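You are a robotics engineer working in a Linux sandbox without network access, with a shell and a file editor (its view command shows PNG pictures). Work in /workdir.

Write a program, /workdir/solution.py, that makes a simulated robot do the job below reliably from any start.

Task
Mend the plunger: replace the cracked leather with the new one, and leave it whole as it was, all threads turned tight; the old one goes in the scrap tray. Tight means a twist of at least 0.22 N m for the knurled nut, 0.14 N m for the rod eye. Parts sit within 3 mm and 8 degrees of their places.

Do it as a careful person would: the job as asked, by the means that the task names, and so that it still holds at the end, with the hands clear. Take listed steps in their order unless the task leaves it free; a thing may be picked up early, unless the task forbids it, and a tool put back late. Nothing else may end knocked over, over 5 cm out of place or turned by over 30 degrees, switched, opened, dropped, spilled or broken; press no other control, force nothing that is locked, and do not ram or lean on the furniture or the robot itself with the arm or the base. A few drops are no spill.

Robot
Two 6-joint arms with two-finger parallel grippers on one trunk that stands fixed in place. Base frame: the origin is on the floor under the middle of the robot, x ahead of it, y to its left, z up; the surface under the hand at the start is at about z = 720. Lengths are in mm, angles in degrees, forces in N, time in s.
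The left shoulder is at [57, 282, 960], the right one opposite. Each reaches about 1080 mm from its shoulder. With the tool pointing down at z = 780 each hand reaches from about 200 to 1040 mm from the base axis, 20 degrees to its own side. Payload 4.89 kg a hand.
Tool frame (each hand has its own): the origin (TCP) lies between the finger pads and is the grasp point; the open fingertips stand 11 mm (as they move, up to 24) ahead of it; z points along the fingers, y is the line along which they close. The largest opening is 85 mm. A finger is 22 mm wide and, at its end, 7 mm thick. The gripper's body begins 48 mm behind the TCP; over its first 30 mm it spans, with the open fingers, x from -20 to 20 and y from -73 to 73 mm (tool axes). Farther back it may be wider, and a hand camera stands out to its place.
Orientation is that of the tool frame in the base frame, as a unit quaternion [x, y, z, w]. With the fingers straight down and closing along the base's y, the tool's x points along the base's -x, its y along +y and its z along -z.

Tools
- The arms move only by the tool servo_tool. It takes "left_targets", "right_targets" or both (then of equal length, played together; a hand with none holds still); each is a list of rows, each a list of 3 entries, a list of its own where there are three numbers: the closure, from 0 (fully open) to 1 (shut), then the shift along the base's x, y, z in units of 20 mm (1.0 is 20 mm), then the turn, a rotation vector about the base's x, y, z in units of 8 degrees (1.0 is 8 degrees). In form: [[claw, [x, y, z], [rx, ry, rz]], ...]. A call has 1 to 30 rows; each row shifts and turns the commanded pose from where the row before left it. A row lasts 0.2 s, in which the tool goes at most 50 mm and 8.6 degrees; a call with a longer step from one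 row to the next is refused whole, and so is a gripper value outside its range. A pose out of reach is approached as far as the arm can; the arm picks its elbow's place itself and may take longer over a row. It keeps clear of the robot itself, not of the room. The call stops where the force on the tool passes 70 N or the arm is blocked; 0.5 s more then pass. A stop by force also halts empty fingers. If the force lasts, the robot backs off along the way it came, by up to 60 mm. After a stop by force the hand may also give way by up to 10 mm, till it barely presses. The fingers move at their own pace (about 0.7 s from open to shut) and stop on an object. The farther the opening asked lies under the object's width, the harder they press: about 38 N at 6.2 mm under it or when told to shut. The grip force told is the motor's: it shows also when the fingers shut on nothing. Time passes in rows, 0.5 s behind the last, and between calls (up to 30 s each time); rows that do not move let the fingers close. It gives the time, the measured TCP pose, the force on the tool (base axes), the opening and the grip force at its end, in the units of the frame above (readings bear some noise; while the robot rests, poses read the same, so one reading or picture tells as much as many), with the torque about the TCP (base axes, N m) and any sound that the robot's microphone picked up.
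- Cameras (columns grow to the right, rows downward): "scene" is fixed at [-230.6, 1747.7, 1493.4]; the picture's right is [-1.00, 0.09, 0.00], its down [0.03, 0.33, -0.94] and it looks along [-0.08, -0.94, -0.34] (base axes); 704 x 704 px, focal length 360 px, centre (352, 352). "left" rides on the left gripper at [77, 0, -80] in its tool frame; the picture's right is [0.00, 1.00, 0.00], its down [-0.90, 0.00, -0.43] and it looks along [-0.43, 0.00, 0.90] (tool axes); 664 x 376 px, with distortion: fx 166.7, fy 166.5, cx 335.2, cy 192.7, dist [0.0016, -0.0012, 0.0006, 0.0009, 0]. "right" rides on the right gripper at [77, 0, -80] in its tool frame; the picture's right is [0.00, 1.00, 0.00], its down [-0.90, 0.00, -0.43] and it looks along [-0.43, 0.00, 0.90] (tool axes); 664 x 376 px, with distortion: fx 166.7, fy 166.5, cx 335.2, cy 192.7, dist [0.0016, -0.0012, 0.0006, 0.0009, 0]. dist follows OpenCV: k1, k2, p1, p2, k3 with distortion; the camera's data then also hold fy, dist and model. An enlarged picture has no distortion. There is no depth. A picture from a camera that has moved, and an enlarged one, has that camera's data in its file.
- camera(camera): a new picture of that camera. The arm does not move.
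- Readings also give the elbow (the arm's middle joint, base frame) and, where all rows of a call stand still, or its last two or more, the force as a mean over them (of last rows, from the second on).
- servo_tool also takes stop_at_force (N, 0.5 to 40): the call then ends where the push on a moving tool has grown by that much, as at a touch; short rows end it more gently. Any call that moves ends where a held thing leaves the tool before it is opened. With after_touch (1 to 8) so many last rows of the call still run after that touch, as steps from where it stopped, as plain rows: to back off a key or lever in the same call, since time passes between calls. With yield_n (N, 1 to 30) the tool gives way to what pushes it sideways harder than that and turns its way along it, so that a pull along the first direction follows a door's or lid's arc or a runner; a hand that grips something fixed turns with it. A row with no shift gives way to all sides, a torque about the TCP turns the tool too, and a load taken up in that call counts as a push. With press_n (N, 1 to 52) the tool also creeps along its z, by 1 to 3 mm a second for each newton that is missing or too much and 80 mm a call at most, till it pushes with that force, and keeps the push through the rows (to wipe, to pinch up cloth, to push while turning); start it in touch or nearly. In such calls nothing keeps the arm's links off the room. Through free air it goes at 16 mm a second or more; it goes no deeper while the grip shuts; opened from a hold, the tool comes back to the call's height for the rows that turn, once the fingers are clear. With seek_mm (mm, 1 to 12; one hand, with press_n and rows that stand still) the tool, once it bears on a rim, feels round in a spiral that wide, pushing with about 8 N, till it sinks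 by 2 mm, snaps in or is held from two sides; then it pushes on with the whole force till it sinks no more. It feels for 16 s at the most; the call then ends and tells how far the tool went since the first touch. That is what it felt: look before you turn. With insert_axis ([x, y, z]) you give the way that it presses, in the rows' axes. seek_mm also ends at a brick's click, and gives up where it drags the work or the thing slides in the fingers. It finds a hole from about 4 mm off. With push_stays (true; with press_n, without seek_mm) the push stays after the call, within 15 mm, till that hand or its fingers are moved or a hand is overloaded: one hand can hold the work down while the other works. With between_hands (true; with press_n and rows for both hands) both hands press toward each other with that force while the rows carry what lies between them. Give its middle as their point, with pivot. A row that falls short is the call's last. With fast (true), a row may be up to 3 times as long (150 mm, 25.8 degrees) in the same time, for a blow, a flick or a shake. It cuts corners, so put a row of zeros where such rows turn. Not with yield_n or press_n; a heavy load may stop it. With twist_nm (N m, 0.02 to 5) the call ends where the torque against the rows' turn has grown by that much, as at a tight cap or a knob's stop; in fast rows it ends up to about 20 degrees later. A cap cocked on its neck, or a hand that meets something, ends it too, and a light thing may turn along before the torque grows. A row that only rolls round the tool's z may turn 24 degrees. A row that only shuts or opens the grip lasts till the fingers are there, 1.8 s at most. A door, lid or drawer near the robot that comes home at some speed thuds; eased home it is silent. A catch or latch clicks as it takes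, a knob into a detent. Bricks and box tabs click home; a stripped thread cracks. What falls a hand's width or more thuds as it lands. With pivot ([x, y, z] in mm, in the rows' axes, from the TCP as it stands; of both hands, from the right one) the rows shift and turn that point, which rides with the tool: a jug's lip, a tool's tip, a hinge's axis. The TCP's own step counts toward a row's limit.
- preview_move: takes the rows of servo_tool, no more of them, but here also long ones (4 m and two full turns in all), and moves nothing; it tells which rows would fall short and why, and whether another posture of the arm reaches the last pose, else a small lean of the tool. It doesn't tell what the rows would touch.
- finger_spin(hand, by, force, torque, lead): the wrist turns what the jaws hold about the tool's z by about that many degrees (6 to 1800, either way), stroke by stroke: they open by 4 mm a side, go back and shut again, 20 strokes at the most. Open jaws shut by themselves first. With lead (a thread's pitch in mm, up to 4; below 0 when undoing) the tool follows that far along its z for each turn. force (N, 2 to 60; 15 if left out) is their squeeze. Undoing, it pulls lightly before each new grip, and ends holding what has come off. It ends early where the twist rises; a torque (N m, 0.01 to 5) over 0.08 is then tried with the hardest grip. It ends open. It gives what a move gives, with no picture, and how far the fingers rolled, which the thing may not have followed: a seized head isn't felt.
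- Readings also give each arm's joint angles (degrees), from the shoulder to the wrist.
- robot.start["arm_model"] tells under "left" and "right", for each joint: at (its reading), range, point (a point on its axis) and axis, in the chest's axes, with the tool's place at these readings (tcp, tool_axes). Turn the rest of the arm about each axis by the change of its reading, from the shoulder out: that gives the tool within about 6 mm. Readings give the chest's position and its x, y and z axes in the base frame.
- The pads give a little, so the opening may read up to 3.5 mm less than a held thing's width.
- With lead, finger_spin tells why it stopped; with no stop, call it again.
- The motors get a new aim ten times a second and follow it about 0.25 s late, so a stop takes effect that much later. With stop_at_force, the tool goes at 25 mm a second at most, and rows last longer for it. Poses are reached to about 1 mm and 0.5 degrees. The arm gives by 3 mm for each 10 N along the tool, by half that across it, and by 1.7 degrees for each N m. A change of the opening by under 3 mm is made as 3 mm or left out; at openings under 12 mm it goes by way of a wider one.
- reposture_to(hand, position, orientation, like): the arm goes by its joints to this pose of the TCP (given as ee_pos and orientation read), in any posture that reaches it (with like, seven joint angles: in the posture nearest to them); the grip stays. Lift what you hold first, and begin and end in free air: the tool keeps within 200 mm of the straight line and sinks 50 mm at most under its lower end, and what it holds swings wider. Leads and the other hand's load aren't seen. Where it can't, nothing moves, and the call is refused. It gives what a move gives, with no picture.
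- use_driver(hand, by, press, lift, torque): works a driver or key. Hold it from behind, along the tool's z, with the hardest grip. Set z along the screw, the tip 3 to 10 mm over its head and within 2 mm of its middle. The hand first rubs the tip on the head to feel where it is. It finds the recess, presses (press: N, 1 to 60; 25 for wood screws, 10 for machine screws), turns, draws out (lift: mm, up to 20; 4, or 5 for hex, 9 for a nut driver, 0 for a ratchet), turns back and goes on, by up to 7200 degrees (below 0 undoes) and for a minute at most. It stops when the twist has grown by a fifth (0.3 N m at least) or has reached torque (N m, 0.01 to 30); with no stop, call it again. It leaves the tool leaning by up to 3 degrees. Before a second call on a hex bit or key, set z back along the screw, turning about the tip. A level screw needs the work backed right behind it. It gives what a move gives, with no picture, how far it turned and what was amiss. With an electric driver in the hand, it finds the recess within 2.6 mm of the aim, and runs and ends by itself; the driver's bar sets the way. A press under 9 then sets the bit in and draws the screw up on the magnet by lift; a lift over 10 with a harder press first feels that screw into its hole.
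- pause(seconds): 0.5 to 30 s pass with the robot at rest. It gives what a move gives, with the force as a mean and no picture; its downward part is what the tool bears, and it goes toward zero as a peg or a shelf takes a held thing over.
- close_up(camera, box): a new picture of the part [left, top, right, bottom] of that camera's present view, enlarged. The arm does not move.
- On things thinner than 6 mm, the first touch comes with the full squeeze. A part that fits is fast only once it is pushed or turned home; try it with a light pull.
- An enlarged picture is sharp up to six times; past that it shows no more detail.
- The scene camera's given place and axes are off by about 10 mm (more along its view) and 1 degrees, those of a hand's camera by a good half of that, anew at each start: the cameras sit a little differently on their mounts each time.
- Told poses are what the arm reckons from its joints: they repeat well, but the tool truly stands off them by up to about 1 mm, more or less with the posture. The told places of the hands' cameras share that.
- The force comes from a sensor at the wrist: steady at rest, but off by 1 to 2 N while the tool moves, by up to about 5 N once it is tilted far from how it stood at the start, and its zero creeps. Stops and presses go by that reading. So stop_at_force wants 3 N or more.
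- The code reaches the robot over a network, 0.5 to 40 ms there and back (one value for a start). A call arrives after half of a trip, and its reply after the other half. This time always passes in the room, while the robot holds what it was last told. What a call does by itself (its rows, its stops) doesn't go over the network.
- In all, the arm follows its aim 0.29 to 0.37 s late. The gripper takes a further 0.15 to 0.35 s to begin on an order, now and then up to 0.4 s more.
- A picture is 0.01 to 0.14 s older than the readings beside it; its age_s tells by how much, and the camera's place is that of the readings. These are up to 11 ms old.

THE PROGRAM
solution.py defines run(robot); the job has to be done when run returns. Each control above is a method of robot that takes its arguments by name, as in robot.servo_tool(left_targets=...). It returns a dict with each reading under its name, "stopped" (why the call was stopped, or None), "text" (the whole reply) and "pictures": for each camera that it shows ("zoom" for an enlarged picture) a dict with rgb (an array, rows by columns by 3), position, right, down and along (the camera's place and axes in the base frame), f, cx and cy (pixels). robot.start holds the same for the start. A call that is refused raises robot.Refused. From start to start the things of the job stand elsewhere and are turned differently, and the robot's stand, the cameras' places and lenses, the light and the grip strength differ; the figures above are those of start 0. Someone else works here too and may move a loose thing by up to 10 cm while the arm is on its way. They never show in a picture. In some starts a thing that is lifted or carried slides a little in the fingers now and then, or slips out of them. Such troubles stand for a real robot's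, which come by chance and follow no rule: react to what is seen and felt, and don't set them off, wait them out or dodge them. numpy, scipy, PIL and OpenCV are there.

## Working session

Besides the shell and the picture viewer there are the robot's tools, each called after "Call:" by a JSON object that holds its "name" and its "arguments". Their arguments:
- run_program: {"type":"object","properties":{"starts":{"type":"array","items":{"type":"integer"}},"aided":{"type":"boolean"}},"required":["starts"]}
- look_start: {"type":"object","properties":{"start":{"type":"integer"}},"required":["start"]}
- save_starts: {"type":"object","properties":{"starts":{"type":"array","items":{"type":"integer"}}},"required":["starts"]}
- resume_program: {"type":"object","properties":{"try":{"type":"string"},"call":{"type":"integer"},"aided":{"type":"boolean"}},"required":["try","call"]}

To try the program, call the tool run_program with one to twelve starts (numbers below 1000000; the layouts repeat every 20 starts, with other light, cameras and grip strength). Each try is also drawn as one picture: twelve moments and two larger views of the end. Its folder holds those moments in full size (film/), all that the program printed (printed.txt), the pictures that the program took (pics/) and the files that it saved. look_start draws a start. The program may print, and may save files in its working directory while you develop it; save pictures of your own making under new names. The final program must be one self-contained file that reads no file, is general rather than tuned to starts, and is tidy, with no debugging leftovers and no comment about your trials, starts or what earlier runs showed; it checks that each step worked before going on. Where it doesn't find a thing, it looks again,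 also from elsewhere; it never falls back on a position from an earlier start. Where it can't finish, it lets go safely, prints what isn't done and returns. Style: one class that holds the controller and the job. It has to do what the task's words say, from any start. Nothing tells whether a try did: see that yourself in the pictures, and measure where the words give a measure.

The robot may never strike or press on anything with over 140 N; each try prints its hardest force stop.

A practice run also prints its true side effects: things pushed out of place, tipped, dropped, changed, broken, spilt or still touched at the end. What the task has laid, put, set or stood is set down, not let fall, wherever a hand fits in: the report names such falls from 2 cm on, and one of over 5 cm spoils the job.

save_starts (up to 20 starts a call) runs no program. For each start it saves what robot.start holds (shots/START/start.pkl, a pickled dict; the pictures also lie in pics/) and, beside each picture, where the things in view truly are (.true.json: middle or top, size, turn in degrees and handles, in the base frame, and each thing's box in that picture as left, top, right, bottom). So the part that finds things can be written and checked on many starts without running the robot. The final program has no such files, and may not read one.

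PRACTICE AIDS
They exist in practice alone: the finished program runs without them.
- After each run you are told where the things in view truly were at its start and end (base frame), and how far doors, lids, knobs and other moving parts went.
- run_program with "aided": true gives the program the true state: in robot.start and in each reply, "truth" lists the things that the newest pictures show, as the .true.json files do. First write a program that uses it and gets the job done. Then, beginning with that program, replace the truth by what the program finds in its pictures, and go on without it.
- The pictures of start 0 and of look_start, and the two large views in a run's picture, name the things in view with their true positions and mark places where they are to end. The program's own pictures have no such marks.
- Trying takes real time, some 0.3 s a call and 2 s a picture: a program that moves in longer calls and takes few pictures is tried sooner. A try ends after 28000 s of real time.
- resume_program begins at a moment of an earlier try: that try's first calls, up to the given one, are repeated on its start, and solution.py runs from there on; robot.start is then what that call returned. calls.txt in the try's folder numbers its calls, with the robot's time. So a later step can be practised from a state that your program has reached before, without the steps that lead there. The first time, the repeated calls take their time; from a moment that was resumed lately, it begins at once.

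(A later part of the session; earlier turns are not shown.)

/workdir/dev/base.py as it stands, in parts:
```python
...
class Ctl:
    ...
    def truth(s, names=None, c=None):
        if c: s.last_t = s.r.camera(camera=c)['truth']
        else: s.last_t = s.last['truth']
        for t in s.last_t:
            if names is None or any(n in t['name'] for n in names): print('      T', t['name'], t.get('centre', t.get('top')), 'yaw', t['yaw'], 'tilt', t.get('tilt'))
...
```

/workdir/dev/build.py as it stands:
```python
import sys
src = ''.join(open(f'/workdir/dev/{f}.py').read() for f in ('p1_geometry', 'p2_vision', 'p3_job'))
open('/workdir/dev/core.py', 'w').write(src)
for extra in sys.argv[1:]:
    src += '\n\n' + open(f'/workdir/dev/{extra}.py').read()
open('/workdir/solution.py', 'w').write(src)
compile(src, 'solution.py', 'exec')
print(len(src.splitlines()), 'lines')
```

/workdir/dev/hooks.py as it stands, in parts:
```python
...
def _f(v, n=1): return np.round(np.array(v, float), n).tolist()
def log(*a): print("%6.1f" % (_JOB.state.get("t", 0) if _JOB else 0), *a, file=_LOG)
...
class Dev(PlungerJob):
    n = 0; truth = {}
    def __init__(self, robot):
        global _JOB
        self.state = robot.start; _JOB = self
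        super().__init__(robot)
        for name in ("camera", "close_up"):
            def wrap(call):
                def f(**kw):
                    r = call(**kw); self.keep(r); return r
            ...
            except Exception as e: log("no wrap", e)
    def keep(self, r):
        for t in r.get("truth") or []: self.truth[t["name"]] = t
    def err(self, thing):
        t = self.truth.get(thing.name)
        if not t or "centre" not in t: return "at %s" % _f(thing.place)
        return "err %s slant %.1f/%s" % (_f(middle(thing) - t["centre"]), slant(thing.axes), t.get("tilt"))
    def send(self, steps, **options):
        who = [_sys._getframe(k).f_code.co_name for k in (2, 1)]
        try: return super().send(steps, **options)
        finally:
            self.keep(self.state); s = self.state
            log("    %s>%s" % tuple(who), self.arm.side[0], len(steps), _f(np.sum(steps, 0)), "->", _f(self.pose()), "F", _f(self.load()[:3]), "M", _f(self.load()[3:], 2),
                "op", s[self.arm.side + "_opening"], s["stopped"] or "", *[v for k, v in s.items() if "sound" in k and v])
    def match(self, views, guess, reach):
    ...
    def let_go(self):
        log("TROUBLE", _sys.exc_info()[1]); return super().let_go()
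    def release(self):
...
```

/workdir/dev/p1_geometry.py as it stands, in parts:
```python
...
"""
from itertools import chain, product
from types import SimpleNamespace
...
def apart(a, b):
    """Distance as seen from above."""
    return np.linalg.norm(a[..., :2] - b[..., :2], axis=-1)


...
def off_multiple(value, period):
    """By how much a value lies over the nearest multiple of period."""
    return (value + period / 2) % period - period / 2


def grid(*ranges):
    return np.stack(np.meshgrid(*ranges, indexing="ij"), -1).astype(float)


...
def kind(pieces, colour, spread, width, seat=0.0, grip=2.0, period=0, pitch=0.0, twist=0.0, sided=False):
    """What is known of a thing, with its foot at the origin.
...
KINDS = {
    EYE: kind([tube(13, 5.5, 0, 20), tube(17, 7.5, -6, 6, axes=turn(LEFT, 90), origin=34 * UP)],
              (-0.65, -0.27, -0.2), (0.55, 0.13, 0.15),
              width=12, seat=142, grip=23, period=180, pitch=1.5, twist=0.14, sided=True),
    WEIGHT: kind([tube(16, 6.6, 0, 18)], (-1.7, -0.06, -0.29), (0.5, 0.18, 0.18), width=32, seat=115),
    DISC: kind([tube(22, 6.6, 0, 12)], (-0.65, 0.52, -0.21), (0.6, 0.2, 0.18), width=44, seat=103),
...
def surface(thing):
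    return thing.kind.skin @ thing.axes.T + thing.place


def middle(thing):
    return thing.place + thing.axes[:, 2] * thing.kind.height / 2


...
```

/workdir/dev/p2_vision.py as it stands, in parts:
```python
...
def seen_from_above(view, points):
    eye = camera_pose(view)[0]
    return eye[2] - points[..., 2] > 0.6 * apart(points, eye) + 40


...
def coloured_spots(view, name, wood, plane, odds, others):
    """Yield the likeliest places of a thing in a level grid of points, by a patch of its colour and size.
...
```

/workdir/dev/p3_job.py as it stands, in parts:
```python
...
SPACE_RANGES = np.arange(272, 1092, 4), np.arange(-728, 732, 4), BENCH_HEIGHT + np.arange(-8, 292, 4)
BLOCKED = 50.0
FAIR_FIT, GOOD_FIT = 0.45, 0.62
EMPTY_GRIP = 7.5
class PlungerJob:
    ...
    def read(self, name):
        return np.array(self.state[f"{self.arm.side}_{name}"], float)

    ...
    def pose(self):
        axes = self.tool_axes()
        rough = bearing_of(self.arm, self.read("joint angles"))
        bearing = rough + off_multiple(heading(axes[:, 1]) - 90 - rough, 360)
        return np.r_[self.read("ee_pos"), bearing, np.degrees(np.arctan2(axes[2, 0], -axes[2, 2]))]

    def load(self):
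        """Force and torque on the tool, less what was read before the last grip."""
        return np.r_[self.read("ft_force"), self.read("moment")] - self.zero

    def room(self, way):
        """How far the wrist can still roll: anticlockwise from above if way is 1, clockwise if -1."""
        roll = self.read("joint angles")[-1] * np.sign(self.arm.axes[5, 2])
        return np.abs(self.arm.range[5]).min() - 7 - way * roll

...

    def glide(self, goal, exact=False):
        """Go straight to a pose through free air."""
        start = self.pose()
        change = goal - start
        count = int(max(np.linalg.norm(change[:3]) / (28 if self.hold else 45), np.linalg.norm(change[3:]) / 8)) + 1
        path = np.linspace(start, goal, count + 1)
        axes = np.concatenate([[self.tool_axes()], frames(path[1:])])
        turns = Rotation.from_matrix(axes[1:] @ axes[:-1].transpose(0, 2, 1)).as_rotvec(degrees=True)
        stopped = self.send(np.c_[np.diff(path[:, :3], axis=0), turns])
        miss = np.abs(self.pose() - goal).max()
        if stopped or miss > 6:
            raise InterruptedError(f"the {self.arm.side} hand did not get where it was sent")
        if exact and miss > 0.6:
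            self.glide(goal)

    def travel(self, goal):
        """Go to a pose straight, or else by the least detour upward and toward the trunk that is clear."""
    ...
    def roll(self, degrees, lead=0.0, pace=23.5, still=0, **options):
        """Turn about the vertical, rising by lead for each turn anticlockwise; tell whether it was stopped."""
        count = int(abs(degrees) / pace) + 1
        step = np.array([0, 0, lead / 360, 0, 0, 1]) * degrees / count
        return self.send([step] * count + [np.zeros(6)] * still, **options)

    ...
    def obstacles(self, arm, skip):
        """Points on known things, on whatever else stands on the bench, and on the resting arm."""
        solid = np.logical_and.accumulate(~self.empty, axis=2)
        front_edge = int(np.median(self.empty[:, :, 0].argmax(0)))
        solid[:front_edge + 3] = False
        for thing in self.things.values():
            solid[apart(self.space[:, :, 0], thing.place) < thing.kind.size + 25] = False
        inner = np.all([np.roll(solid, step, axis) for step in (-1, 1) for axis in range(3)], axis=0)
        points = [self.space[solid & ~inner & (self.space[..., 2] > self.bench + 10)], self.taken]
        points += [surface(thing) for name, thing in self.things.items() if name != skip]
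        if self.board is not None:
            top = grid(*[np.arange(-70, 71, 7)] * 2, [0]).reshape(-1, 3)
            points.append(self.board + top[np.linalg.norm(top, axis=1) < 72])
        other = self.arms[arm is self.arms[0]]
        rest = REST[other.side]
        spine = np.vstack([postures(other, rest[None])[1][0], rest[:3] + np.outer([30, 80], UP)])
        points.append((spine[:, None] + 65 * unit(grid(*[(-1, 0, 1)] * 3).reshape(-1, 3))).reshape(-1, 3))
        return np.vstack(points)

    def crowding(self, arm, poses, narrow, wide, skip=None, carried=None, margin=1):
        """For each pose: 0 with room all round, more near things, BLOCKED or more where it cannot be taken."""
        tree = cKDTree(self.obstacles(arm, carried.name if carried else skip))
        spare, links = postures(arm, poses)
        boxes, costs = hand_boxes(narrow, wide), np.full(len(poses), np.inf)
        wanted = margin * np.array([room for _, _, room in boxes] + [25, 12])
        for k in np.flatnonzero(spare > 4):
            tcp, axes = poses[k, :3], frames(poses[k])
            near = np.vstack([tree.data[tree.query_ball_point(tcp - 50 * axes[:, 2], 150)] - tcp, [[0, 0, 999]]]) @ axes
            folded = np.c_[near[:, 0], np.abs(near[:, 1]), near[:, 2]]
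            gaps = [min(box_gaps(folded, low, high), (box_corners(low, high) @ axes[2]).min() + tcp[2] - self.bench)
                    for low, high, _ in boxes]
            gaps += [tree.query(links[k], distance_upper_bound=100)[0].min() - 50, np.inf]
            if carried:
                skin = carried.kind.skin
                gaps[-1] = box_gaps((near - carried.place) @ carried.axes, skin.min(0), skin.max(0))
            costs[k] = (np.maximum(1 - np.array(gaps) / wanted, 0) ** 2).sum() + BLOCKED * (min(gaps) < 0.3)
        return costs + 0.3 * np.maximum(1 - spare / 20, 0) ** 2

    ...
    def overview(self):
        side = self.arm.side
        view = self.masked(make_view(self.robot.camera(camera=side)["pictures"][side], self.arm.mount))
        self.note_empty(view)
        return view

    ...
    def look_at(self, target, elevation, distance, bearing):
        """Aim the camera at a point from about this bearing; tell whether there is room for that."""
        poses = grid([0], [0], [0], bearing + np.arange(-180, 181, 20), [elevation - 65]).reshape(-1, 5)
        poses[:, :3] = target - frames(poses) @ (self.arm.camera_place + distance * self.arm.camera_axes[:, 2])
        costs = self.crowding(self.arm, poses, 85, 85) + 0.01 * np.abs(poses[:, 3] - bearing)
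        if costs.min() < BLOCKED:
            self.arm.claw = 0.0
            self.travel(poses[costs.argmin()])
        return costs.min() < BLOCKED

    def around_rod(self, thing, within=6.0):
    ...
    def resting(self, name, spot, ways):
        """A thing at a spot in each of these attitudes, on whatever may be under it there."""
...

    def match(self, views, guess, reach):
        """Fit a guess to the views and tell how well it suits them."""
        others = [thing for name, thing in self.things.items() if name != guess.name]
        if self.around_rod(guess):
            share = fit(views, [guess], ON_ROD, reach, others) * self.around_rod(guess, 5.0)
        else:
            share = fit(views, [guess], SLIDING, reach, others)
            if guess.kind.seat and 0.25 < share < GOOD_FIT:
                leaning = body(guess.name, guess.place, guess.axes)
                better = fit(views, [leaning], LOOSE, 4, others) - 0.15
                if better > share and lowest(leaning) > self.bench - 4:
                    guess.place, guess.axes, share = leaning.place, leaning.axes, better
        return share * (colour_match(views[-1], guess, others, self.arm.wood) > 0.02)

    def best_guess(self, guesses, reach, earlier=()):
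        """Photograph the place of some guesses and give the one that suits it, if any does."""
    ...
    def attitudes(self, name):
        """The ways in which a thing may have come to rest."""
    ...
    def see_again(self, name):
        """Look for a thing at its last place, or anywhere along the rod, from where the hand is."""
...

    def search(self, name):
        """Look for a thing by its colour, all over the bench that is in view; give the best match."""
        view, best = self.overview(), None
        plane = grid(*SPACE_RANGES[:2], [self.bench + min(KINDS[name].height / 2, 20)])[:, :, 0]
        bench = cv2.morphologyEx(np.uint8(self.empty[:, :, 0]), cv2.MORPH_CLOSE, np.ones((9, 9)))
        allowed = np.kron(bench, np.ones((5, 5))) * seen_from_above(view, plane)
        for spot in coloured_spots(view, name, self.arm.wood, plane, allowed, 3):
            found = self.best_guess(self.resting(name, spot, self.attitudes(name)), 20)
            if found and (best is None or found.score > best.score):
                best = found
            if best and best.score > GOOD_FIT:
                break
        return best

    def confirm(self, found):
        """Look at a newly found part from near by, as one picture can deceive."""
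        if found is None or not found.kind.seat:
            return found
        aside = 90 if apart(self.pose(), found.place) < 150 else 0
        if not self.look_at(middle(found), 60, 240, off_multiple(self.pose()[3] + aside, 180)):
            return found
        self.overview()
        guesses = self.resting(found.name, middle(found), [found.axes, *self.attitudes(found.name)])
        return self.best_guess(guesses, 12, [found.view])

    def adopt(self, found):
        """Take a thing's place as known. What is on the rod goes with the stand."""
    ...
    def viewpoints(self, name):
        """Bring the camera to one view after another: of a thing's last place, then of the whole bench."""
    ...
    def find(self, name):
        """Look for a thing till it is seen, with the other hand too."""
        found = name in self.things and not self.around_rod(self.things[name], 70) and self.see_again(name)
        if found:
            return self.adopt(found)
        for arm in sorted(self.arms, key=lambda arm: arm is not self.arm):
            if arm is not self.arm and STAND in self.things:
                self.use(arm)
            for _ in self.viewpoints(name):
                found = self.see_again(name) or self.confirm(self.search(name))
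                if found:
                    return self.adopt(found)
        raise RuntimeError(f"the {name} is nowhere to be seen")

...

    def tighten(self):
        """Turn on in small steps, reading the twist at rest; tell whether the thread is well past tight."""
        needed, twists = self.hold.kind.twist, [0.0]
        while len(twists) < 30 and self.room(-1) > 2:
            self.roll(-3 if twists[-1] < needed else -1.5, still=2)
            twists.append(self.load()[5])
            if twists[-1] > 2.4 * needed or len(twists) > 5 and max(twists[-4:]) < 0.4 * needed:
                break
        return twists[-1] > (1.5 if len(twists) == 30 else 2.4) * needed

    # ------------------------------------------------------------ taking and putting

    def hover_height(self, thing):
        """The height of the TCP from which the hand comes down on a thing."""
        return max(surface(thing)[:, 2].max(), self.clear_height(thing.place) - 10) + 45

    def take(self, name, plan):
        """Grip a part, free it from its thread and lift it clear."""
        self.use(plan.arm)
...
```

```bash
cd /workdir && python3 - <<'EOF'
p='dev/p3_job.py'; s=open(p).read()
def rep(a,b,n=1):
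    global s
    assert s.count(a)>=1,a
    s=s.replace(a,b)
a=s.index('    def search(self, name):'); b=s.index('    def confirm(self')
s=s[:a]+'''    def search(self, name, ruled_out=()):
        """Look for a thing by its colour on the bench in view, first near its last place; give the best match."""
        view, best = self.overview(), None
        plane = grid(*SPACE_RANGES[:2], [self.bench + min(KINDS[name].height / 2, 20)])[:, :, 0]
        bench = cv2.morphologyEx(np.uint8(self.empty[:, :, 0]), cv2.MORPH_CLOSE, np.ones((9, 9)))
        odds = np.kron(bench, np.ones((5, 5))) * seen_from_above(view, plane)
        if name in self.things:
            odds /= 1 + (apart(plane, self.things[name].place) / 200) ** 2
        for place in ruled_out:
            odds[apart(plane, place) < 30] = 0
        for spot in islice(coloured_spots(view, name, self.arm.wood, plane, odds, self.others(name)), 4):
            found = self.best_guess(self.resting(name, spot, self.attitudes(name)), 20)
            if found and (best is None or found.score > best.score):
                best = found
            if best and best.score > GOOD_FIT:
                break
        return best

'''+s[b:]
rep('''        if found is None or not found.kind.seat:
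            return found
''','''        if not found.kind.seat:
            return found
''')
rep('''        if not self.look_at(middle(found), 60, 240, off_multiple(self.pose()[3] + aside, 180)):
            return found
''','''        if not self.look_at(middle(found), 60, 240, off_multiple(self.pose()[3] + aside, 180)):
            return None
''')
rep('''            for _ in self.viewpoints(name):
                found = self.see_again(name) or self.confirm(self.search(name))
                if found:
                    return self.adopt(found)
''','''            ruled_out = []
            for _ in self.viewpoints(name):
                found = self.see_again(name)
                if not found and (seen := self.search(name, ruled_out)):
                    ruled_out.append(middle(seen))
                    found = self.confirm(seen)
                if found:
                    return self.adopt(found)
''')
rep('''    def match(self, views, guess, reach):
        """Fit a guess to the views and tell how well it suits them."""
        others = [thing for name, thing in self.things.items() if name != guess.name]
''','''    def others(self, name):
        return [thing for thing in self.things.values() if thing.name != name]

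    def match(self, views, guess, reach):
        """Fit a guess to the views and tell how well it suits them."""
        others = self.others(guess.name)
''')
rep("        points += [surface(thing) for name, thing in self.things.items() if name != skip]","        points += [surface(thing) for thing in self.others(skip)]")
rep("for k in np.flatnonzero(spare > 4):","for k in np.flatnonzero((spare > 4) & (poses[:, 0] > CLEAR_OF_TRUNK)):")
rep("BLOCKED = 50.0\n","CLEAR_OF_TRUNK = 310\nBLOCKED = 50.0\n")
rep('''    def glide(self, goal, exact=False):
        """Go straight to a pose through free air."""''','''    def glide(self, goal, exact=False, retreat=True):
        """Go straight to a pose through free air, and back again if the way is barred."""''')
rep('''        if stopped or miss > 6:
            raise''','''        if stopped or miss > 6:
            if retreat:
                self.glide(start, retreat=False)
            raise''')
rep('''        if costs.min() < BLOCKED:
            self.arm.claw = 0.0
            self.travel(poses[costs.argmin()])
        return costs.min() < BLOCKED
''','''        if costs.min() >= BLOCKED:
            return False
        self.arm.claw = 0.0
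        try:
            self.travel(poses[costs.argmin()])
        except InterruptedError:
            return False
        return True
''')
rep('''tell whether there is room for that."""''','''tell whether it could be brought there."""''')
a=s.index('    def tighten(self):'); b=s.index('    # ------------------------------------------------------------ taking and putting')
s=s[:a]+'''    def tighten(self):
        """Turn on in small steps, reading the twist at rest; tell whether the thread is well past tight.

        It ends at the thread's stop, or 30 degrees after it got tight, as the fingers may slide at the stop.
        """
        needed, twists, past_tight = self.hold.kind.twist, [0.0, 0.0], 0
        while self.room(-1) > 2 and len(twists) < 50:
            self.roll(-3 if twists[-1] < needed and not past_tight else -1.5, still=2)
            twists.append(self.load()[5])
            steady = np.median(twists[-3:])
            past_tight += past_tight > 0 or steady > 1.3 * needed
            if past_tight > 20 or twists[-1] > 2.4 * needed and steady > needed:
                return True
            if not past_tight and len(twists) > 6 and max(twists[-4:]) < 0.4 * needed:
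                break
        return False

'''+s[b:]
open(p,'w').write(s)
p='dev/p1_geometry.py'; s=open(p).read()
rep("from itertools import chain, product","from itertools import chain, islice, product")
open(p,'w').write(s)
EOF
python3 dev/build.py; grep -E "SLIP|START|Giving" /tmp/slip.txt | cut -c1-110
```

```text
1315 lines
   [mock 105] SLIP rod eye to [535. -18. 745.] slant 0
   [mock 135] SLIP valve weight to [ 510. -120.  729.] slant 0
   [mock 158] SLIP valve disc to [548.  71. 742.] slant 90
Giving up: no hand can get at the valve disc. Not done: valve disc to the bench; knurled nut to the bench; fol
START 20 FAILED t 195 calls 95 pics 59 ring -73 real 46
   [mock 534] SLIP valve weight to [ 476. -159.  729.] slant 0
START 21 ok t 662 calls 332 pics 111 ring -2 real 74
   [mock 127] SLIP rod eye to [ 543. -108.  733.] slant 90
   [mock 316] SLIP knurled nut to [ 563. -136.  727.] slant 0
   [mock 433] SLIP follower ring to [610.  40. 735.] slant 0
   [mock 444] SLIP follower ring to [631.  53. 743.] slant 90
   [mock 505] SLIP follower ring to [616. -81. 767.] slant 90
START 22 ok t 840 calls 441 pics 177 ring -2 real 158
   [mock 255] SLIP knurled nut to [732.  36. 751.] slant 0
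Giving up: it has been tried too often. Not done: knurled nut to the bench; follower ring to the bench; cracke
START 23 FAILED t 383 calls 173 pics 74 ring 90 real 57
   [mock 169] SLIP valve disc to [585.  59. 726.] slant 0
   [mock 299] SLIP follower ring to [745. -37. 767.] slant 90
Giving up: no hand can get at the follower ring. Not done: follower ring to the bench; cracked leather to the 
START 24 FAILED t 344 calls 166 pics 79 ring -90 real 55
   [mock 108] SLIP rod eye to [ 560. -120.  745.] slant 0
   [mock 151] SLIP valve disc to [615. -73. 742.] slant 90
   [mock 270] SLIP knurled nut to [679. -81. 761.] slant 90
   [mock 328] SLIP follower ring to [645.  50. 743.] slant 90
   [mock 373] SLIP cracked leather to [694. -67. 754.] slant 180
   [mock 418] SLIP new leather to [ 755. -313.  740.] slant 0
   [mock 434] SLIP new leather to [ 779. -308.  759.] slant 90
   [mock 457] SLIP new leather to [ 435. -216.  730.] slant 180
   [mock 579] SLIP follower ring to [661.  57. 743.] slant 90
   [mock 683] SLIP knurled nut to [566. -67. 737.] slant 90
Giving up: no hand can get at the knurled nut. Not done: knurled nut to the rod; valve disc to the rod; valve 
START 25 FAILED t 719 calls 380 pics 194 ring -105 real 130
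   [mock 131] SLIP valve weight to [543. -63. 736.] slant 90
   [mock 357] SLIP cracked leather to [554. 359. 730.] slant 180
   [mock 396] SLIP new leather to [ 724. -181.  740.] slant 180
START 26 ok t 769 calls 385 pics 145 ring -2 real 115
   [mock 399] SLIP knurled nut to [ 506. -159.  727.] slant 0
   [mock 532] SLIP valve disc to [491. -92. 726.] slant 0
START 27 ok t 692 calls 345 pics 121 ring -2 real 86
   [mock 108] SLIP rod eye to [564. -82. 745.] slant 0
   [mock 135] SLIP valve weight to [582.  27. 736.] slant 90
   [mock 278] SLIP knurled nut to [ 449. -122.  737.] slant 90
   [mock 332] SLIP follower ring to [660.  90. 735.] slant 0
   [mock 353] SLIP cracked leather to [736.  81. 749.] slant 90
   [mock 369] SLIP cracked leather to [696.  81. 749.] slant 90
Giving up: no hand can get at the cracked leather. Not done: cracked leather to the scrap tray; new leather to
START 28 FAILED t 409 calls 198 pics 109 ring -137 real 81
   [mock 132] SLIP valve weight to [ 620. -159.  760.] slant 90
Giving up: no hand can get at the valve weight. Not done: valve weight to the bench; valve disc to the bench; 
START 29 FAILED t 171 calls 82 pics 48 ring -105 real 37
   [mock 317] SLIP cracked leather to [627. -91. 730.] slant 180
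   [mock 566] SLIP valve weight to [710.  70. 760.] slant 90
Giving up: no hand can get at the valve weight. Not done: valve weight to the rod; rod eye to the rod; cracked
START 34 FAILED t 602 calls 294 pics 126 ring 90 real 82
```

```bash
cd /workdir && python3 - <<'EOF'
p='dev/hooks.py'; s=open(p).read()
s=s.replace('''        who = [_sys._getframe(k).f_code.co_name for k in (2, 1)]
''','''        who = [_sys._getframe(k).f_code.co_name for k in (2, 1)]; held = self.hold and self.hold.name
''')
s=s.replace('''s["stopped"] or "", *[''','''*(["H", self.err(self.things[held]), "yaw", self.truth.get(held, {}).get("yaw")] if held else []), (s["stopped"] or "")[:90], *[''')
s=s.replace('''    def keep(self, r):
        for t in r.get("truth") or []: self.truth[t["name"]] = t
''','''    def keep(self, r):
        for t in r.get("truth") or []:
            old, where = self.truth.get(t["name"]), lambda t: np.array(t.get("centre") or t.get("top") or [0, 0, 0])
            if old and t["name"] in (*KINDS, "scrap tin") and t["name"] != self.last and np.linalg.norm(where(t) - where(old)) > 4:
                log("TRUTH MOVED", t["name"], _f(where(old)), "->", _f(where(t)), "tilt", t.get("tilt"))
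            self.truth[t["name"]] = t
        self.last = self.hold and self.hold.name
''').replace("n = 0; truth = {}","n = 0; truth = {}; last = None")
s=s.replace('''log("TROUBLE", _sys.exc_info()[1]); return super().let_go()''','''log("TROUBLE", _sys.exc_info()[1], [(n, t.get("centre"), t.get("tilt")) for n, t in self.truth.items() if n in str(_sys.exc_info()[1])]); return super().let_go()''')
open(p,'w').write(s)
EOF
python3 dev/build.py; (timeout 560 python3 dev/mock.py 3 > /tmp/a.txt 2>&1 & MOVE=0.5 timeout 560 python3 dev/mock.py 0 > /tmp/b.txt 2>&1; wait); cat /tmp/a.txt /tmp/b.txt; python3 dev/build.py hooks
```

```text
1315 lines
The plunger is mended, and the old leather lies in the scrap tray.
START 3 ok t 661 calls 325 pics 107 ring 178 real 59
   [mock 269] MOVED knurled nut [412. -63. 720.]
   [mock 363] MOVED follower ring [640. 153. 720.]
Trying again: the follower ring is not where it was seen.
The plunger is mended, and the old leather lies in the scrap tray.
START 0 ok t 661 calls 329 pics 118 ring -2 real 73
1397 lines
```

Call:
{"name": "run_program", "arguments": {"starts": [5,6,8,9,11,12,13,14], "aided": true}}

```text
start 5: the program ran to its end; ended at 807 s after 451 calls; force stops 0; side effects: none; picture: runs/014_start5/film.png
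truly, at the start (base frame, mm): new leather middle [755.0, -313.0, 740.0], turned -74.0 degrees; follower ring middle [700.0, -120.0, 794.0], turned -90.0 degrees; valve disc middle [700.0, -120.0, 829.0], turned -90.0 degrees; valve weight middle [700.0, -120.0, 844.0], turned -90.0 degrees; knurled nut middle [700.0, -120.0, 816.0], turned -90.0 degrees; rod eye middle [700.0, -120.0, 887.0], turned -90.0 degrees; cracked leather middle [700.0, -120.0, 785.0], turned -90.0 degrees; scrap tin top [771.0, 197.0, 724.0], turned -81.0 degrees
truly, at the end (base frame, mm): new leather middle [700.0, -121.0, 785.0], turned -76.0 degrees; follower ring middle [700.0, -121.0, 794.0], turned -94.0 degrees; valve disc middle [701.0, -121.0, 829.0], turned -90.0 degrees; valve weight middle [700.0, -120.0, 844.0], turned -86.0 degrees; knurled nut middle [700.0, -120.0, 816.0], turned 63.0 degrees; rod eye middle [700.0, -120.0, 887.0], turned -106.0 degrees; cracked leather middle [771.0, 196.0, 734.0], turned -90.0 degrees; scrap tin top [771.0, 197.0, 724.0], turned -81.0 degrees
truly, parts that move: cream market box left lid wing turns from 90 (shut) to 0 (open) degrees: 0 at the start, 0 to 0 on the way, 0 at the end; cream market box lid turns from 90 (shut) to 0 (open) degrees: 0 at the start, 0 to 0 on the way, 0 at the end; cream market box lid flap turns from 90 (shut) to 0 (open) degrees: 0 at the start, 0 to 0 on the way, 0 at the end
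The plunger is mended, and the old leather lies in the scrap tray.

start 6: the program ran to its end; ended at 849 s after 464 calls; force stops 0; side effects: none; picture: runs/014_start6/film.png
truly, at the start (base frame, mm): new leather middle [707.0, -197.0, 740.0], turned -103.0 degrees; follower ring middle [650.0, 30.0, 794.0], turned -90.0 degrees; valve disc middle [650.0, 30.0, 829.0], turned -90.0 degrees; valve weight middle [650.0, 30.0, 844.0], turned -90.0 degrees; knurled nut middle [650.0, 30.0, 816.0], turned -90.0 degrees; rod eye middle [650.0, 30.0, 887.0], turned -90.0 degrees; cracked leather middle [650.0, 30.0, 785.0], turned -90.0 degrees; scrap tin top [677.0, 347.0, 724.0], turned -87.0 degrees; leather board middle [707.0, -197.0, 725.0], turned -103.0 degrees; plunger stand middle [650.0, 30.0, 797.0], turned -90.0 degrees; scrap tray middle [677.0, 347.0, 732.0], turned -87.0 degrees
truly, at the end (base frame, mm): new leather middle [650.0, 29.0, 785.0], turned -105.0 degrees; follower ring middle [651.0, 29.0, 794.0], turned -118.0 degrees; valve disc middle [649.0, 29.0, 829.0], turned -90.0 degrees; valve weight middle [650.0, 29.0, 844.0], turned -90.0 degrees; knurled nut middle [650.0, 30.0, 816.0], turned 51.0 degrees; rod eye middle [650.0, 30.0, 887.0], turned -92.0 degrees; cracked leather middle [676.0, 346.0, 734.0], turned -74.0 degrees; scrap tin top [677.0, 347.0, 724.0], turned -87.0 degrees
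truly, parts that move: cream market box left lid wing turns from 90 (shut) to 0 (open) degrees: 0 at the start, 0 to 0 on the way, 0 at the end; cream market box lid turns from 90 (shut) to 0 (open) degrees: 0 at the start, 0 to 0 on the way, 0 at the end; cream market box lid flap turns from 90 (shut) to 0 (open) degrees: 0 at the start, 0 to 0 on the way, 0 at the end
The plunger is mended, and the old leather lies in the scrap tray.

start 8: the program ran to its end; ended at 814 s after 462 calls; force stops 0; side effects: none; picture: runs/014_start8/film.png
truly, at the start (base frame, mm): new leather middle [727.0, -262.0, 740.0], turned -65.0 degrees; follower ring middle [700.0, -70.0, 794.0], turned -90.0 degrees; valve disc middle [700.0, -70.0, 829.0], turned -90.0 degrees; valve weight middle [700.0, -70.0, 844.0], turned -90.0 degrees; knurled nut middle [700.0, -70.0, 816.0], turned -90.0 degrees; rod eye middle [700.0, -70.0, 887.0], turned -90.0 degrees; cracked leather middle [700.0, -70.0, 785.0], turned -90.0 degrees; scrap tin top [730.0, 280.0, 724.0], turned -101.0 degrees
truly, at the end (base frame, mm): new leather middle [700.0, -70.0, 785.0], turned -66.0 degrees; follower ring middle [700.0, -70.0, 794.0], turned -107.0 degrees; valve disc middle [700.0, -70.0, 829.0], turned -89.0 degrees; valve weight middle [700.0, -71.0, 844.0], turned -90.0 degrees; knurled nut middle [700.0, -70.0, 816.0], turned 63.0 degrees; rod eye middle [700.0, -70.0, 887.0], turned -92.0 degrees; cracked leather middle [728.0, 275.0, 734.0], turned -60.0 degrees; scrap tin top [730.0, 279.0, 724.0], turned -101.0 degrees
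The plunger is mended, and the old leather lies in the scrap tray.

start 9: the program ran to its end; ended at 777 s after 443 calls; force stops 0; side effects: none; picture: runs/014_start9/film.png
truly, at the start (base frame, mm): new leather middle [685.0, -351.0, 740.0], turned -111.0 degrees; follower ring middle [650.0, -120.0, 794.0], turned -90.0 degrees; valve disc middle [650.0, -120.0, 829.0], turned -90.0 degrees; valve weight middle [650.0, -120.0, 844.0], turned -90.0 degrees; rod eye middle [650.0, -120.0, 887.0], turned -90.0 degrees; cracked leather middle [650.0, -120.0, 785.0], turned -90.0 degrees; scrap tin top [745.0, 237.0, 724.0], turned -97.0 degrees; leather board middle [685.0, -351.0, 725.0], turned -111.0 degrees; pump leaflet middle [894.0, -419.0, 853.0], turned -87.0 degrees
truly, at the end (base frame, mm): new leather middle [651.0, -120.0, 785.0], turned -110.0 degrees; follower ring middle [650.0, -120.0, 794.0], turned -99.0 degrees; valve disc middle [650.0, -120.0, 829.0], turned -90.0 degrees; valve weight middle [651.0, -120.0, 844.0], turned -91.0 degrees; rod eye middle [650.0, -120.0, 887.0], turned -91.0 degrees; cracked leather middle [744.0, 237.0, 734.0], turned -90.0 degrees; scrap tin top [745.0, 237.0, 724.0], turned -97.0 degrees
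truly, parts that move: cream market box left lid wing turns from 90 (shut) to 0 (open) degrees: 0 at the start, 0 to 0 on the way, 0 at the end; cream market box lid turns from 90 (shut) to 0 (open) degrees: 0 at the start, 0 to 0 on the way, 0 at the end; cream market box lid flap turns from 90 (shut) to 0 (open) degrees: 0 at the start, 0 to 0 on the way, 0 at the end; cream market box right lid wing turns from 90 (shut) to 0 (open) degrees: 0 at the start, 0 to 0 on the way, 0 at the end
The plunger is mended, and the old leather lies in the scrap tray.

start 11: the program ran to its end; ended at 485 s after 255 calls; force stops 0; side effects: none; picture: runs/014_start11/film.png
truly, at the start (base frame, mm): new leather middle [672.0, -253.0, 740.0], turned -100.0 degrees; follower ring middle [650.0, -70.0, 794.0], turned -90.0 degrees; valve disc middle [650.0, -70.0, 829.0], turned -90.0 degrees; valve weight middle [650.0, -70.0, 844.0], turned -90.0 degrees; rod eye middle [650.0, -70.0, 887.0], turned -90.0 degrees; cracked leather middle [650.0, -70.0, 785.0], turned -90.0 degrees; scrap tin top [681.0, 242.0, 724.0], turned -100.0 degrees; leather board middle [672.0, -253.0, 725.0], turned -100.0 degrees; plunger stand middle [650.0, -70.0, 797.0], turned -90.0 degrees; scrap tray middle [681.0, 242.0, 732.0], turned -100.0 degrees
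truly, at the end (base frame, mm): new leather middle [672.0, -253.0, 740.0], turned -100.0 degrees; follower ring middle [610.0, 89.0, 735.0], turned -94.0 degrees; valve disc middle [510.0, 29.0, 726.0], turned -89.0 degrees; valve weight middle [510.0, -171.0, 729.0], turned -89.0 degrees; knurled nut middle [410.0, -110.0, 727.0], turned 81.0 degrees; rod eye middle [509.0, -71.0, 745.0], turned -180.0 degrees; cracked leather middle [685.0, 239.0, 734.0], turned -106.0 degrees; scrap tin top [681.0, 242.0, 724.0], turned -100.0 degrees
truly, parts that move: cream market box left lid wing turns from 90 (shut) to 0 (open) degrees: 0 at the start, 0 to 0 on the way, 0 at the end; cream market box lid turns from 90 (shut) to 0 (open) degrees: 0 at the start, 0 to 0 on the way, 0 at the end; cream market box lid flap turns from 90 (shut) to 0 (open) degrees: 0 at the start, 0 to 0 on the way, 0 at the end
Trying again: the knurled nut slipped out of the fingers.
Giving up: no hand can get at the new leather. Not done: new leather to the rod; follower ring to the rod; knurled nut to the rod; valve disc to the rod; valve weight to the rod; rod eye to the rod; cracked leather to the scrap tray

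start 12: the program ran to its end; ended at 866 s after 505 calls; force stops 1, the hardest at 70 N; side effects: none; picture: runs/014_start12/film.png
truly, at the start (base frame, mm): new leather middle [692.0, -312.0, 740.0], turned -91.0 degrees; follower ring middle [650.0, -70.0, 794.0], turned -90.0 degrees; valve disc middle [650.0, -70.0, 829.0], turned -90.0 degrees; valve weight middle [650.0, -70.0, 844.0], turned -90.0 degrees; rod eye middle [650.0, -70.0, 887.0], turned -90.0 degrees; cracked leather middle [650.0, -70.0, 785.0], turned -90.0 degrees; scrap tin top [713.0, 279.0, 724.0], turned -118.0 degrees
truly, at the end (base frame, mm): new leather middle [648.0, -68.0, 785.0], turned -128.0 degrees; follower ring middle [648.0, -69.0, 794.0], turned -91.0 degrees; valve disc middle [647.0, -69.0, 829.0], turned -95.0 degrees; valve weight middle [647.0, -68.0, 844.0], turned -83.0 degrees; rod eye middle [647.0, -69.0, 887.0], turned -108.0 degrees; cracked leather middle [712.0, 278.0, 734.0], turned -90.0 degrees; scrap tin top [713.0, 279.0, 724.0], turned -118.0 degrees
Trying again: the new leather slipped out of the fingers.
Trying again: the follower ring is not where it was seen.
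The plunger is mended, and the old leather lies in the scrap tray.

start 13: the program ran to its end; ended at 818 s after 470 calls; force stops 0; side effects: none; picture: runs/014_start13/film.png
truly, at the start (base frame, mm): new leather middle [688.0, -261.0, 740.0], turned -81.0 degrees; follower ring middle [650.0, -20.0, 794.0], turned -90.0 degrees; valve disc middle [650.0, -20.0, 829.0], turned -90.0 degrees; valve weight middle [650.0, -20.0, 844.0], turned -90.0 degrees; rod eye middle [650.0, -20.0, 887.0], turned -90.0 degrees; cracked leather middle [650.0, -20.0, 785.0], turned -90.0 degrees; scrap tin top [688.0, 315.0, 724.0], turned -105.0 degrees; leather board middle [688.0, -261.0, 725.0], turned -81.0 degrees
truly, at the end (base frame, mm): new leather middle [650.0, -20.0, 785.0], turned -82.0 degrees; follower ring middle [650.0, -20.0, 794.0], turned -91.0 degrees; valve disc middle [651.0, -20.0, 829.0], turned -90.0 degrees; valve weight middle [650.0, -20.0, 844.0], turned -89.0 degrees; knurled nut middle [650.0, -20.0, 816.0], turned 55.0 degrees; rod eye middle [650.0, -20.0, 887.0], turned -94.0 degrees; cracked leather middle [691.0, 314.0, 734.0], turned -89.0 degrees; scrap tin top [688.0, 315.0, 724.0], turned -105.0 degrees
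truly, parts that move: cream market box left lid wing turns from 90 (shut) to 0 (open) degrees: 0 at the start, 0 to 0 on the way, 0 at the end; cream market box lid turns from 90 (shut) to 0 (open) degrees: 0 at the start, 0 to 0 on the way, 0 at the end; cream market box lid flap turns from 90 (shut) to 0 (open) degrees: 0 at the start, 0 to 0 on the way, 0 at the end
Trying again: the knurled nut slipped out of the fingers.
The plunger is mended, and the old leather lies in the scrap tray.

start 14: the program ran to its end; ended at 886 s after 490 calls; force stops 0; side effects: none; picture: runs/014_start14/film.png
truly, at the start (base frame, mm): new leather middle [665.0, 286.0, 740.0], turned 81.0 degrees; follower ring middle [750.0, 70.0, 794.0], turned 90.0 degrees; valve disc middle [750.0, 70.0, 829.0], turned 90.0 degrees; valve weight middle [750.0, 70.0, 844.0], turned 90.0 degrees; knurled nut middle [750.0, 70.0, 816.0], turned 90.0 degrees; rod eye middle [750.0, 70.0, 887.0], turned 90.0 degrees; cracked leather middle [750.0, 70.0, 785.0], turned 90.0 degrees; scrap tin top [670.0, -252.0, 724.0], turned 68.0 degrees; pump leaflet middle [490.0, 390.0, 853.0], turned 90.0 degrees; scrap tray middle [670.0, -252.0, 732.0], turned 68.0 degrees; leather board middle [665.0, 286.0, 725.0], turned 81.0 degrees
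truly, at the end (base frame, mm): new leather middle [750.0, 70.0, 785.0], turned 78.0 degrees; follower ring middle [750.0, 69.0, 794.0], turned 94.0 degrees; valve disc middle [750.0, 70.0, 829.0], turned 94.0 degrees; valve weight middle [750.0, 70.0, 844.0], turned 91.0 degrees; knurled nut middle [750.0, 70.0, 816.0], turned -143.0 degrees; rod eye middle [750.0, 70.0, 887.0], turned 87.0 degrees; cracked leather middle [653.0, -255.0, 734.0], turned 90.0 degrees; scrap tin top [670.0, -252.0, 724.0], turned 68.0 degrees; pump leaflet middle [490.0, 390.0, 853.0], turned 90.0 degrees
The plunger is mended, and the old leather lies in the scrap tray.
```

```bash
cd /workdir; grep -H -E "TRUTH MOVED|TROUBLE" runs/014_*/log.txt | sed 's/runs.014_//; s/.log.txt//' | cut -c1-170 | grep -v -E "TRUTH MOVED (new leather|follower ring|valve disc|valve weight) .* -> \[(650|700|750|651|649|701|648|647).0" | head -40; echo; grep -v '^ *[0-9.]*     ' runs/014_start11/log.txt | awk '$1>365' | cut -c1-150 | head -24
```

```text
start11: 304.7 TROUBLE the knurled nut slipped out of the fingers [('knurled nut', [650.0, -70.0, 828.0], 0)]
start11: 411.6 TRUTH MOVED cracked leather [650.0, -70.0, 785.0] -> [650.0, -70.0, 895.0] tilt 0
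start12: 372.4 TRUTH MOVED cracked leather [650.0, -70.0, 785.0] -> [650.0, -71.0, 895.0] tilt 0
start12: 406.8 TRUTH MOVED new leather [692.0, -313.0, 740.0] -> [692.0, -313.0, 752.0] tilt 0
start12: 410.2 TROUBLE the new leather slipped out of the fingers [('new leather', [676.0, -221.0, 730.0], 0)]
start12: 439.3 TRUTH MOVED new leather [676.0, -221.0, 730.0] -> [676.0, -221.0, 741.0] tilt 0
start12: 476.4 TRUTH MOVED follower ring [611.0, 89.0, 735.0] -> [681.0, 68.0, 735.0] tilt 0
start12: 476.4 TROUBLE the follower ring is not where it was seen [('follower ring', [681.0, 68.0, 735.0], 0)]
start12: 496.4 TRUTH MOVED follower ring [682.0, 68.0, 735.0] -> [681.0, 67.0, 747.0] tilt 0
start12: 565.3 TRUTH MOVED knurled nut [411.0, -71.0, 727.0] -> [411.0, -71.0, 739.0] tilt 0
start12: 696.0 TRUTH MOVED valve disc [510.0, 28.0, 726.0] -> [510.0, 28.0, 738.0] tilt 0
start12: 729.5 TRUTH MOVED valve weight [510.0, -172.0, 729.0] -> [510.0, -172.0, 741.0] tilt 0
start12: 756.5 TRUTH MOVED rod eye [512.0, -72.0, 746.0] -> [513.0, -72.0, 757.0] tilt 0
start13: 293.4 TROUBLE the knurled nut slipped out of the fingers [('knurled nut', [650.0, -20.0, 828.0], 0)]
start13: 398.4 TRUTH MOVED cracked leather [650.0, -20.0, 785.0] -> [650.0, -20.0, 894.0] tilt 0
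start13: 433.8 TRUTH MOVED new leather [689.0, -261.0, 740.0] -> [688.0, -261.0, 751.0] tilt 0
start13: 475.1 TRUTH MOVED follower ring [609.0, 141.0, 735.0] -> [610.0, 141.0, 747.0] tilt 0
start13: 508.0 TRUTH MOVED knurled nut [410.0, -1.0, 727.0] -> [410.0, -1.0, 739.0] tilt 0
start13: 652.8 TRUTH MOVED valve disc [509.0, 80.0, 726.0] -> [509.0, 80.0, 738.0] tilt 0
start13: 683.3 TRUTH MOVED valve weight [511.0, -120.0, 729.0] -> [510.0, -120.0, 741.0] tilt 0
start13: 709.9 TRUTH MOVED rod eye [511.0, -21.0, 746.0] -> [510.0, -21.0, 758.0] tilt 0
start14: 401.0 TRUTH MOVED cracked leather [750.0, 69.0, 785.0] -> [750.0, 69.0, 894.0] tilt 0
start14: 441.9 TRUTH MOVED new leather [665.0, 286.0, 740.0] -> [664.0, 287.0, 751.0] tilt 0
start14: 486.1 TRUTH MOVED follower ring [510.0, -51.0, 735.0] -> [510.0, -52.0, 746.0] tilt 0
start14: 519.0 TRUTH MOVED knurled nut [710.0, -91.0, 727.0] -> [710.0, -91.0, 739.0] tilt 0
start14: 678.1 TRUTH MOVED valve disc [510.0, 88.0, 726.0] -> [510.0, 88.0, 737.0] tilt 1
start14: 733.7 TRUTH MOVED valve weight [610.0, -32.0, 729.0] -> [610.0, -32.0, 741.0] tilt 0
start14: 775.0 TRUTH MOVED rod eye [611.0, 69.0, 746.0] -> [610.0, 68.0, 757.0] tilt 0
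start5: 383.4 TRUTH MOVED cracked leather [700.0, -120.0, 785.0] -> [700.0, -120.0, 894.0] tilt 0
start5: 417.6 TRUTH MOVED new leather [755.0, -314.0, 740.0] -> [755.0, -314.0, 751.0] tilt 0
start5: 458.1 TRUTH MOVED follower ring [660.0, 40.0, 735.0] -> [659.0, 40.0, 747.0] tilt 0
start5: 493.9 TRUTH MOVED knurled nut [460.0, -100.0, 727.0] -> [460.0, -100.0, 739.0] tilt 0
start5: 628.4 TRUTH MOVED valve disc [561.0, -20.0, 726.0] -> [561.0, -20.0, 738.0] tilt 0
start5: 662.8 TRUTH MOVED valve weight [560.0, -220.0, 729.0] -> [560.0, -220.0, 740.0] tilt 0
start5: 691.4 TRUTH MOVED rod eye [560.0, -120.0, 746.0] -> [560.0, -120.0, 758.0] tilt 0
start6: 380.9 TRUTH MOVED cracked leather [650.0, 30.0, 785.0] -> [650.0, 29.0, 894.0] tilt 0
start6: 418.1 TRUTH MOVED new leather [707.0, -199.0, 740.0] -> [707.0, -199.0, 751.0] tilt 0
start6: 461.4 TRUTH MOVED follower ring [610.0, 189.0, 735.0] -> [610.0, 189.0, 747.0] tilt 0
start6: 495.9 TRUTH MOVED knurled nut [411.0, -12.0, 727.0] -> [411.0, -12.0, 739.0] tilt 0
start6: 653.1 TRUTH MOVED valve disc [510.0, 128.0, 726.0] -> [510.0, 128.0, 737.0] tilt 0

 374.9 TRUTH MOVED follower ring [650.0, -71.0, 794.0] -> [650.0, -71.0, 899.0] tilt 0
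 374.9   fit check_hold follower ring 0.89 moved [-0.6, -0.7, 1.4] err [-0.8, -0.6, 2.0] slant 0.7/0 
 379.9   fit check_hold follower ring 0.88 moved [-0.4, -0.4, 2.1] err [-0.4, -1.1, 1.7] slant 0.6/0 
 389.7 RELEASED follower ring err [-0.2, 0.2, 0.3] slant 0.3/0
 389.7   guess follower ring #47 n 1 score [0.7] colour 0.26 err [-0.3, -0.1, 0.0] slant 0.0/0 OK cpu 0.1
 392.3   guess plunger stand #48 n 1 score [0.74] colour 0.98 err [0.1, -1.2, 0.0] slant 0.0/0 OK cpu 0.2
 392.3   guess cracked leather #49 n 9 score [0.77, 0.76, 0.46] colour 0.96 err [0.2, -0.8, 0.1] slant 0.0/0 OK cpu 0.6
 392.3   guess scrap tray #50 n 1 score [0.67] colour 0.90 err [0.5, -0.4, 0.5] slant 0.0/0 OK cpu 0.1
 392.3 PLAN cracked leather scrap tray ('right', [0.31, 1.0, -35.0, -35.0]) cpu 1.8
 397.0   guess plunger stand #51 n 1 score [0.73] colour 0.91 err [-0.6, -1.1, 0.0] slant 0.0/0 OK cpu 0.2
 411.6 TRUTH MOVED cracked leather [650.0, -70.0, 785.0] -> [650.0, -70.0, 895.0] tilt 0
 411.6   fit check_hold cracked leather 0.74 moved [-5.7, 0.2, 1.3] err [-6.1, -0.5, 1.0] slant 0.6/0 
 419.6   fit check_hold cracked leather 0.66 moved [-0.7, 0.4, 0.1] err [-5.7, 1.4, 1.9] slant 0.4/1 
 419.6   guess scrap tray #54 n 1 score [0.68] colour 0.79 err [-1.1, -1.0, 0.5] slant 0.0/0 OK cpu 0.1
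 430.1 RELEASED cracked leather err [-5.1, 1.8, 1.7] slant 0.3/0
 430.1   guess cracked leather #55 n 1 score [0.74] colour 0.91 err [0.0, -0.1, 0.0] slant 0.0/0 OK cpu 0.1
 430.1   guess new leather #56 n 2 score [0.46, 0.0] colour 0.50 err [-14.0, 34.9, -10.0] slant 0.0/0 OK cpu 0.2
 430.1 PLAN new leather rod None cpu 1.1
 430.1 PLAN new leather bench None cpu 1.0
 438.0 PLAN new leather rod None cpu 1.0
 438.0 PLAN new leather bench None cpu 1.1
 441.8 PLAN new leather rod None cpu 1.0
 441.8 PLAN new leather bench None cpu 1.0
 447.9 PLAN new leather rod None cpu 1.1
```

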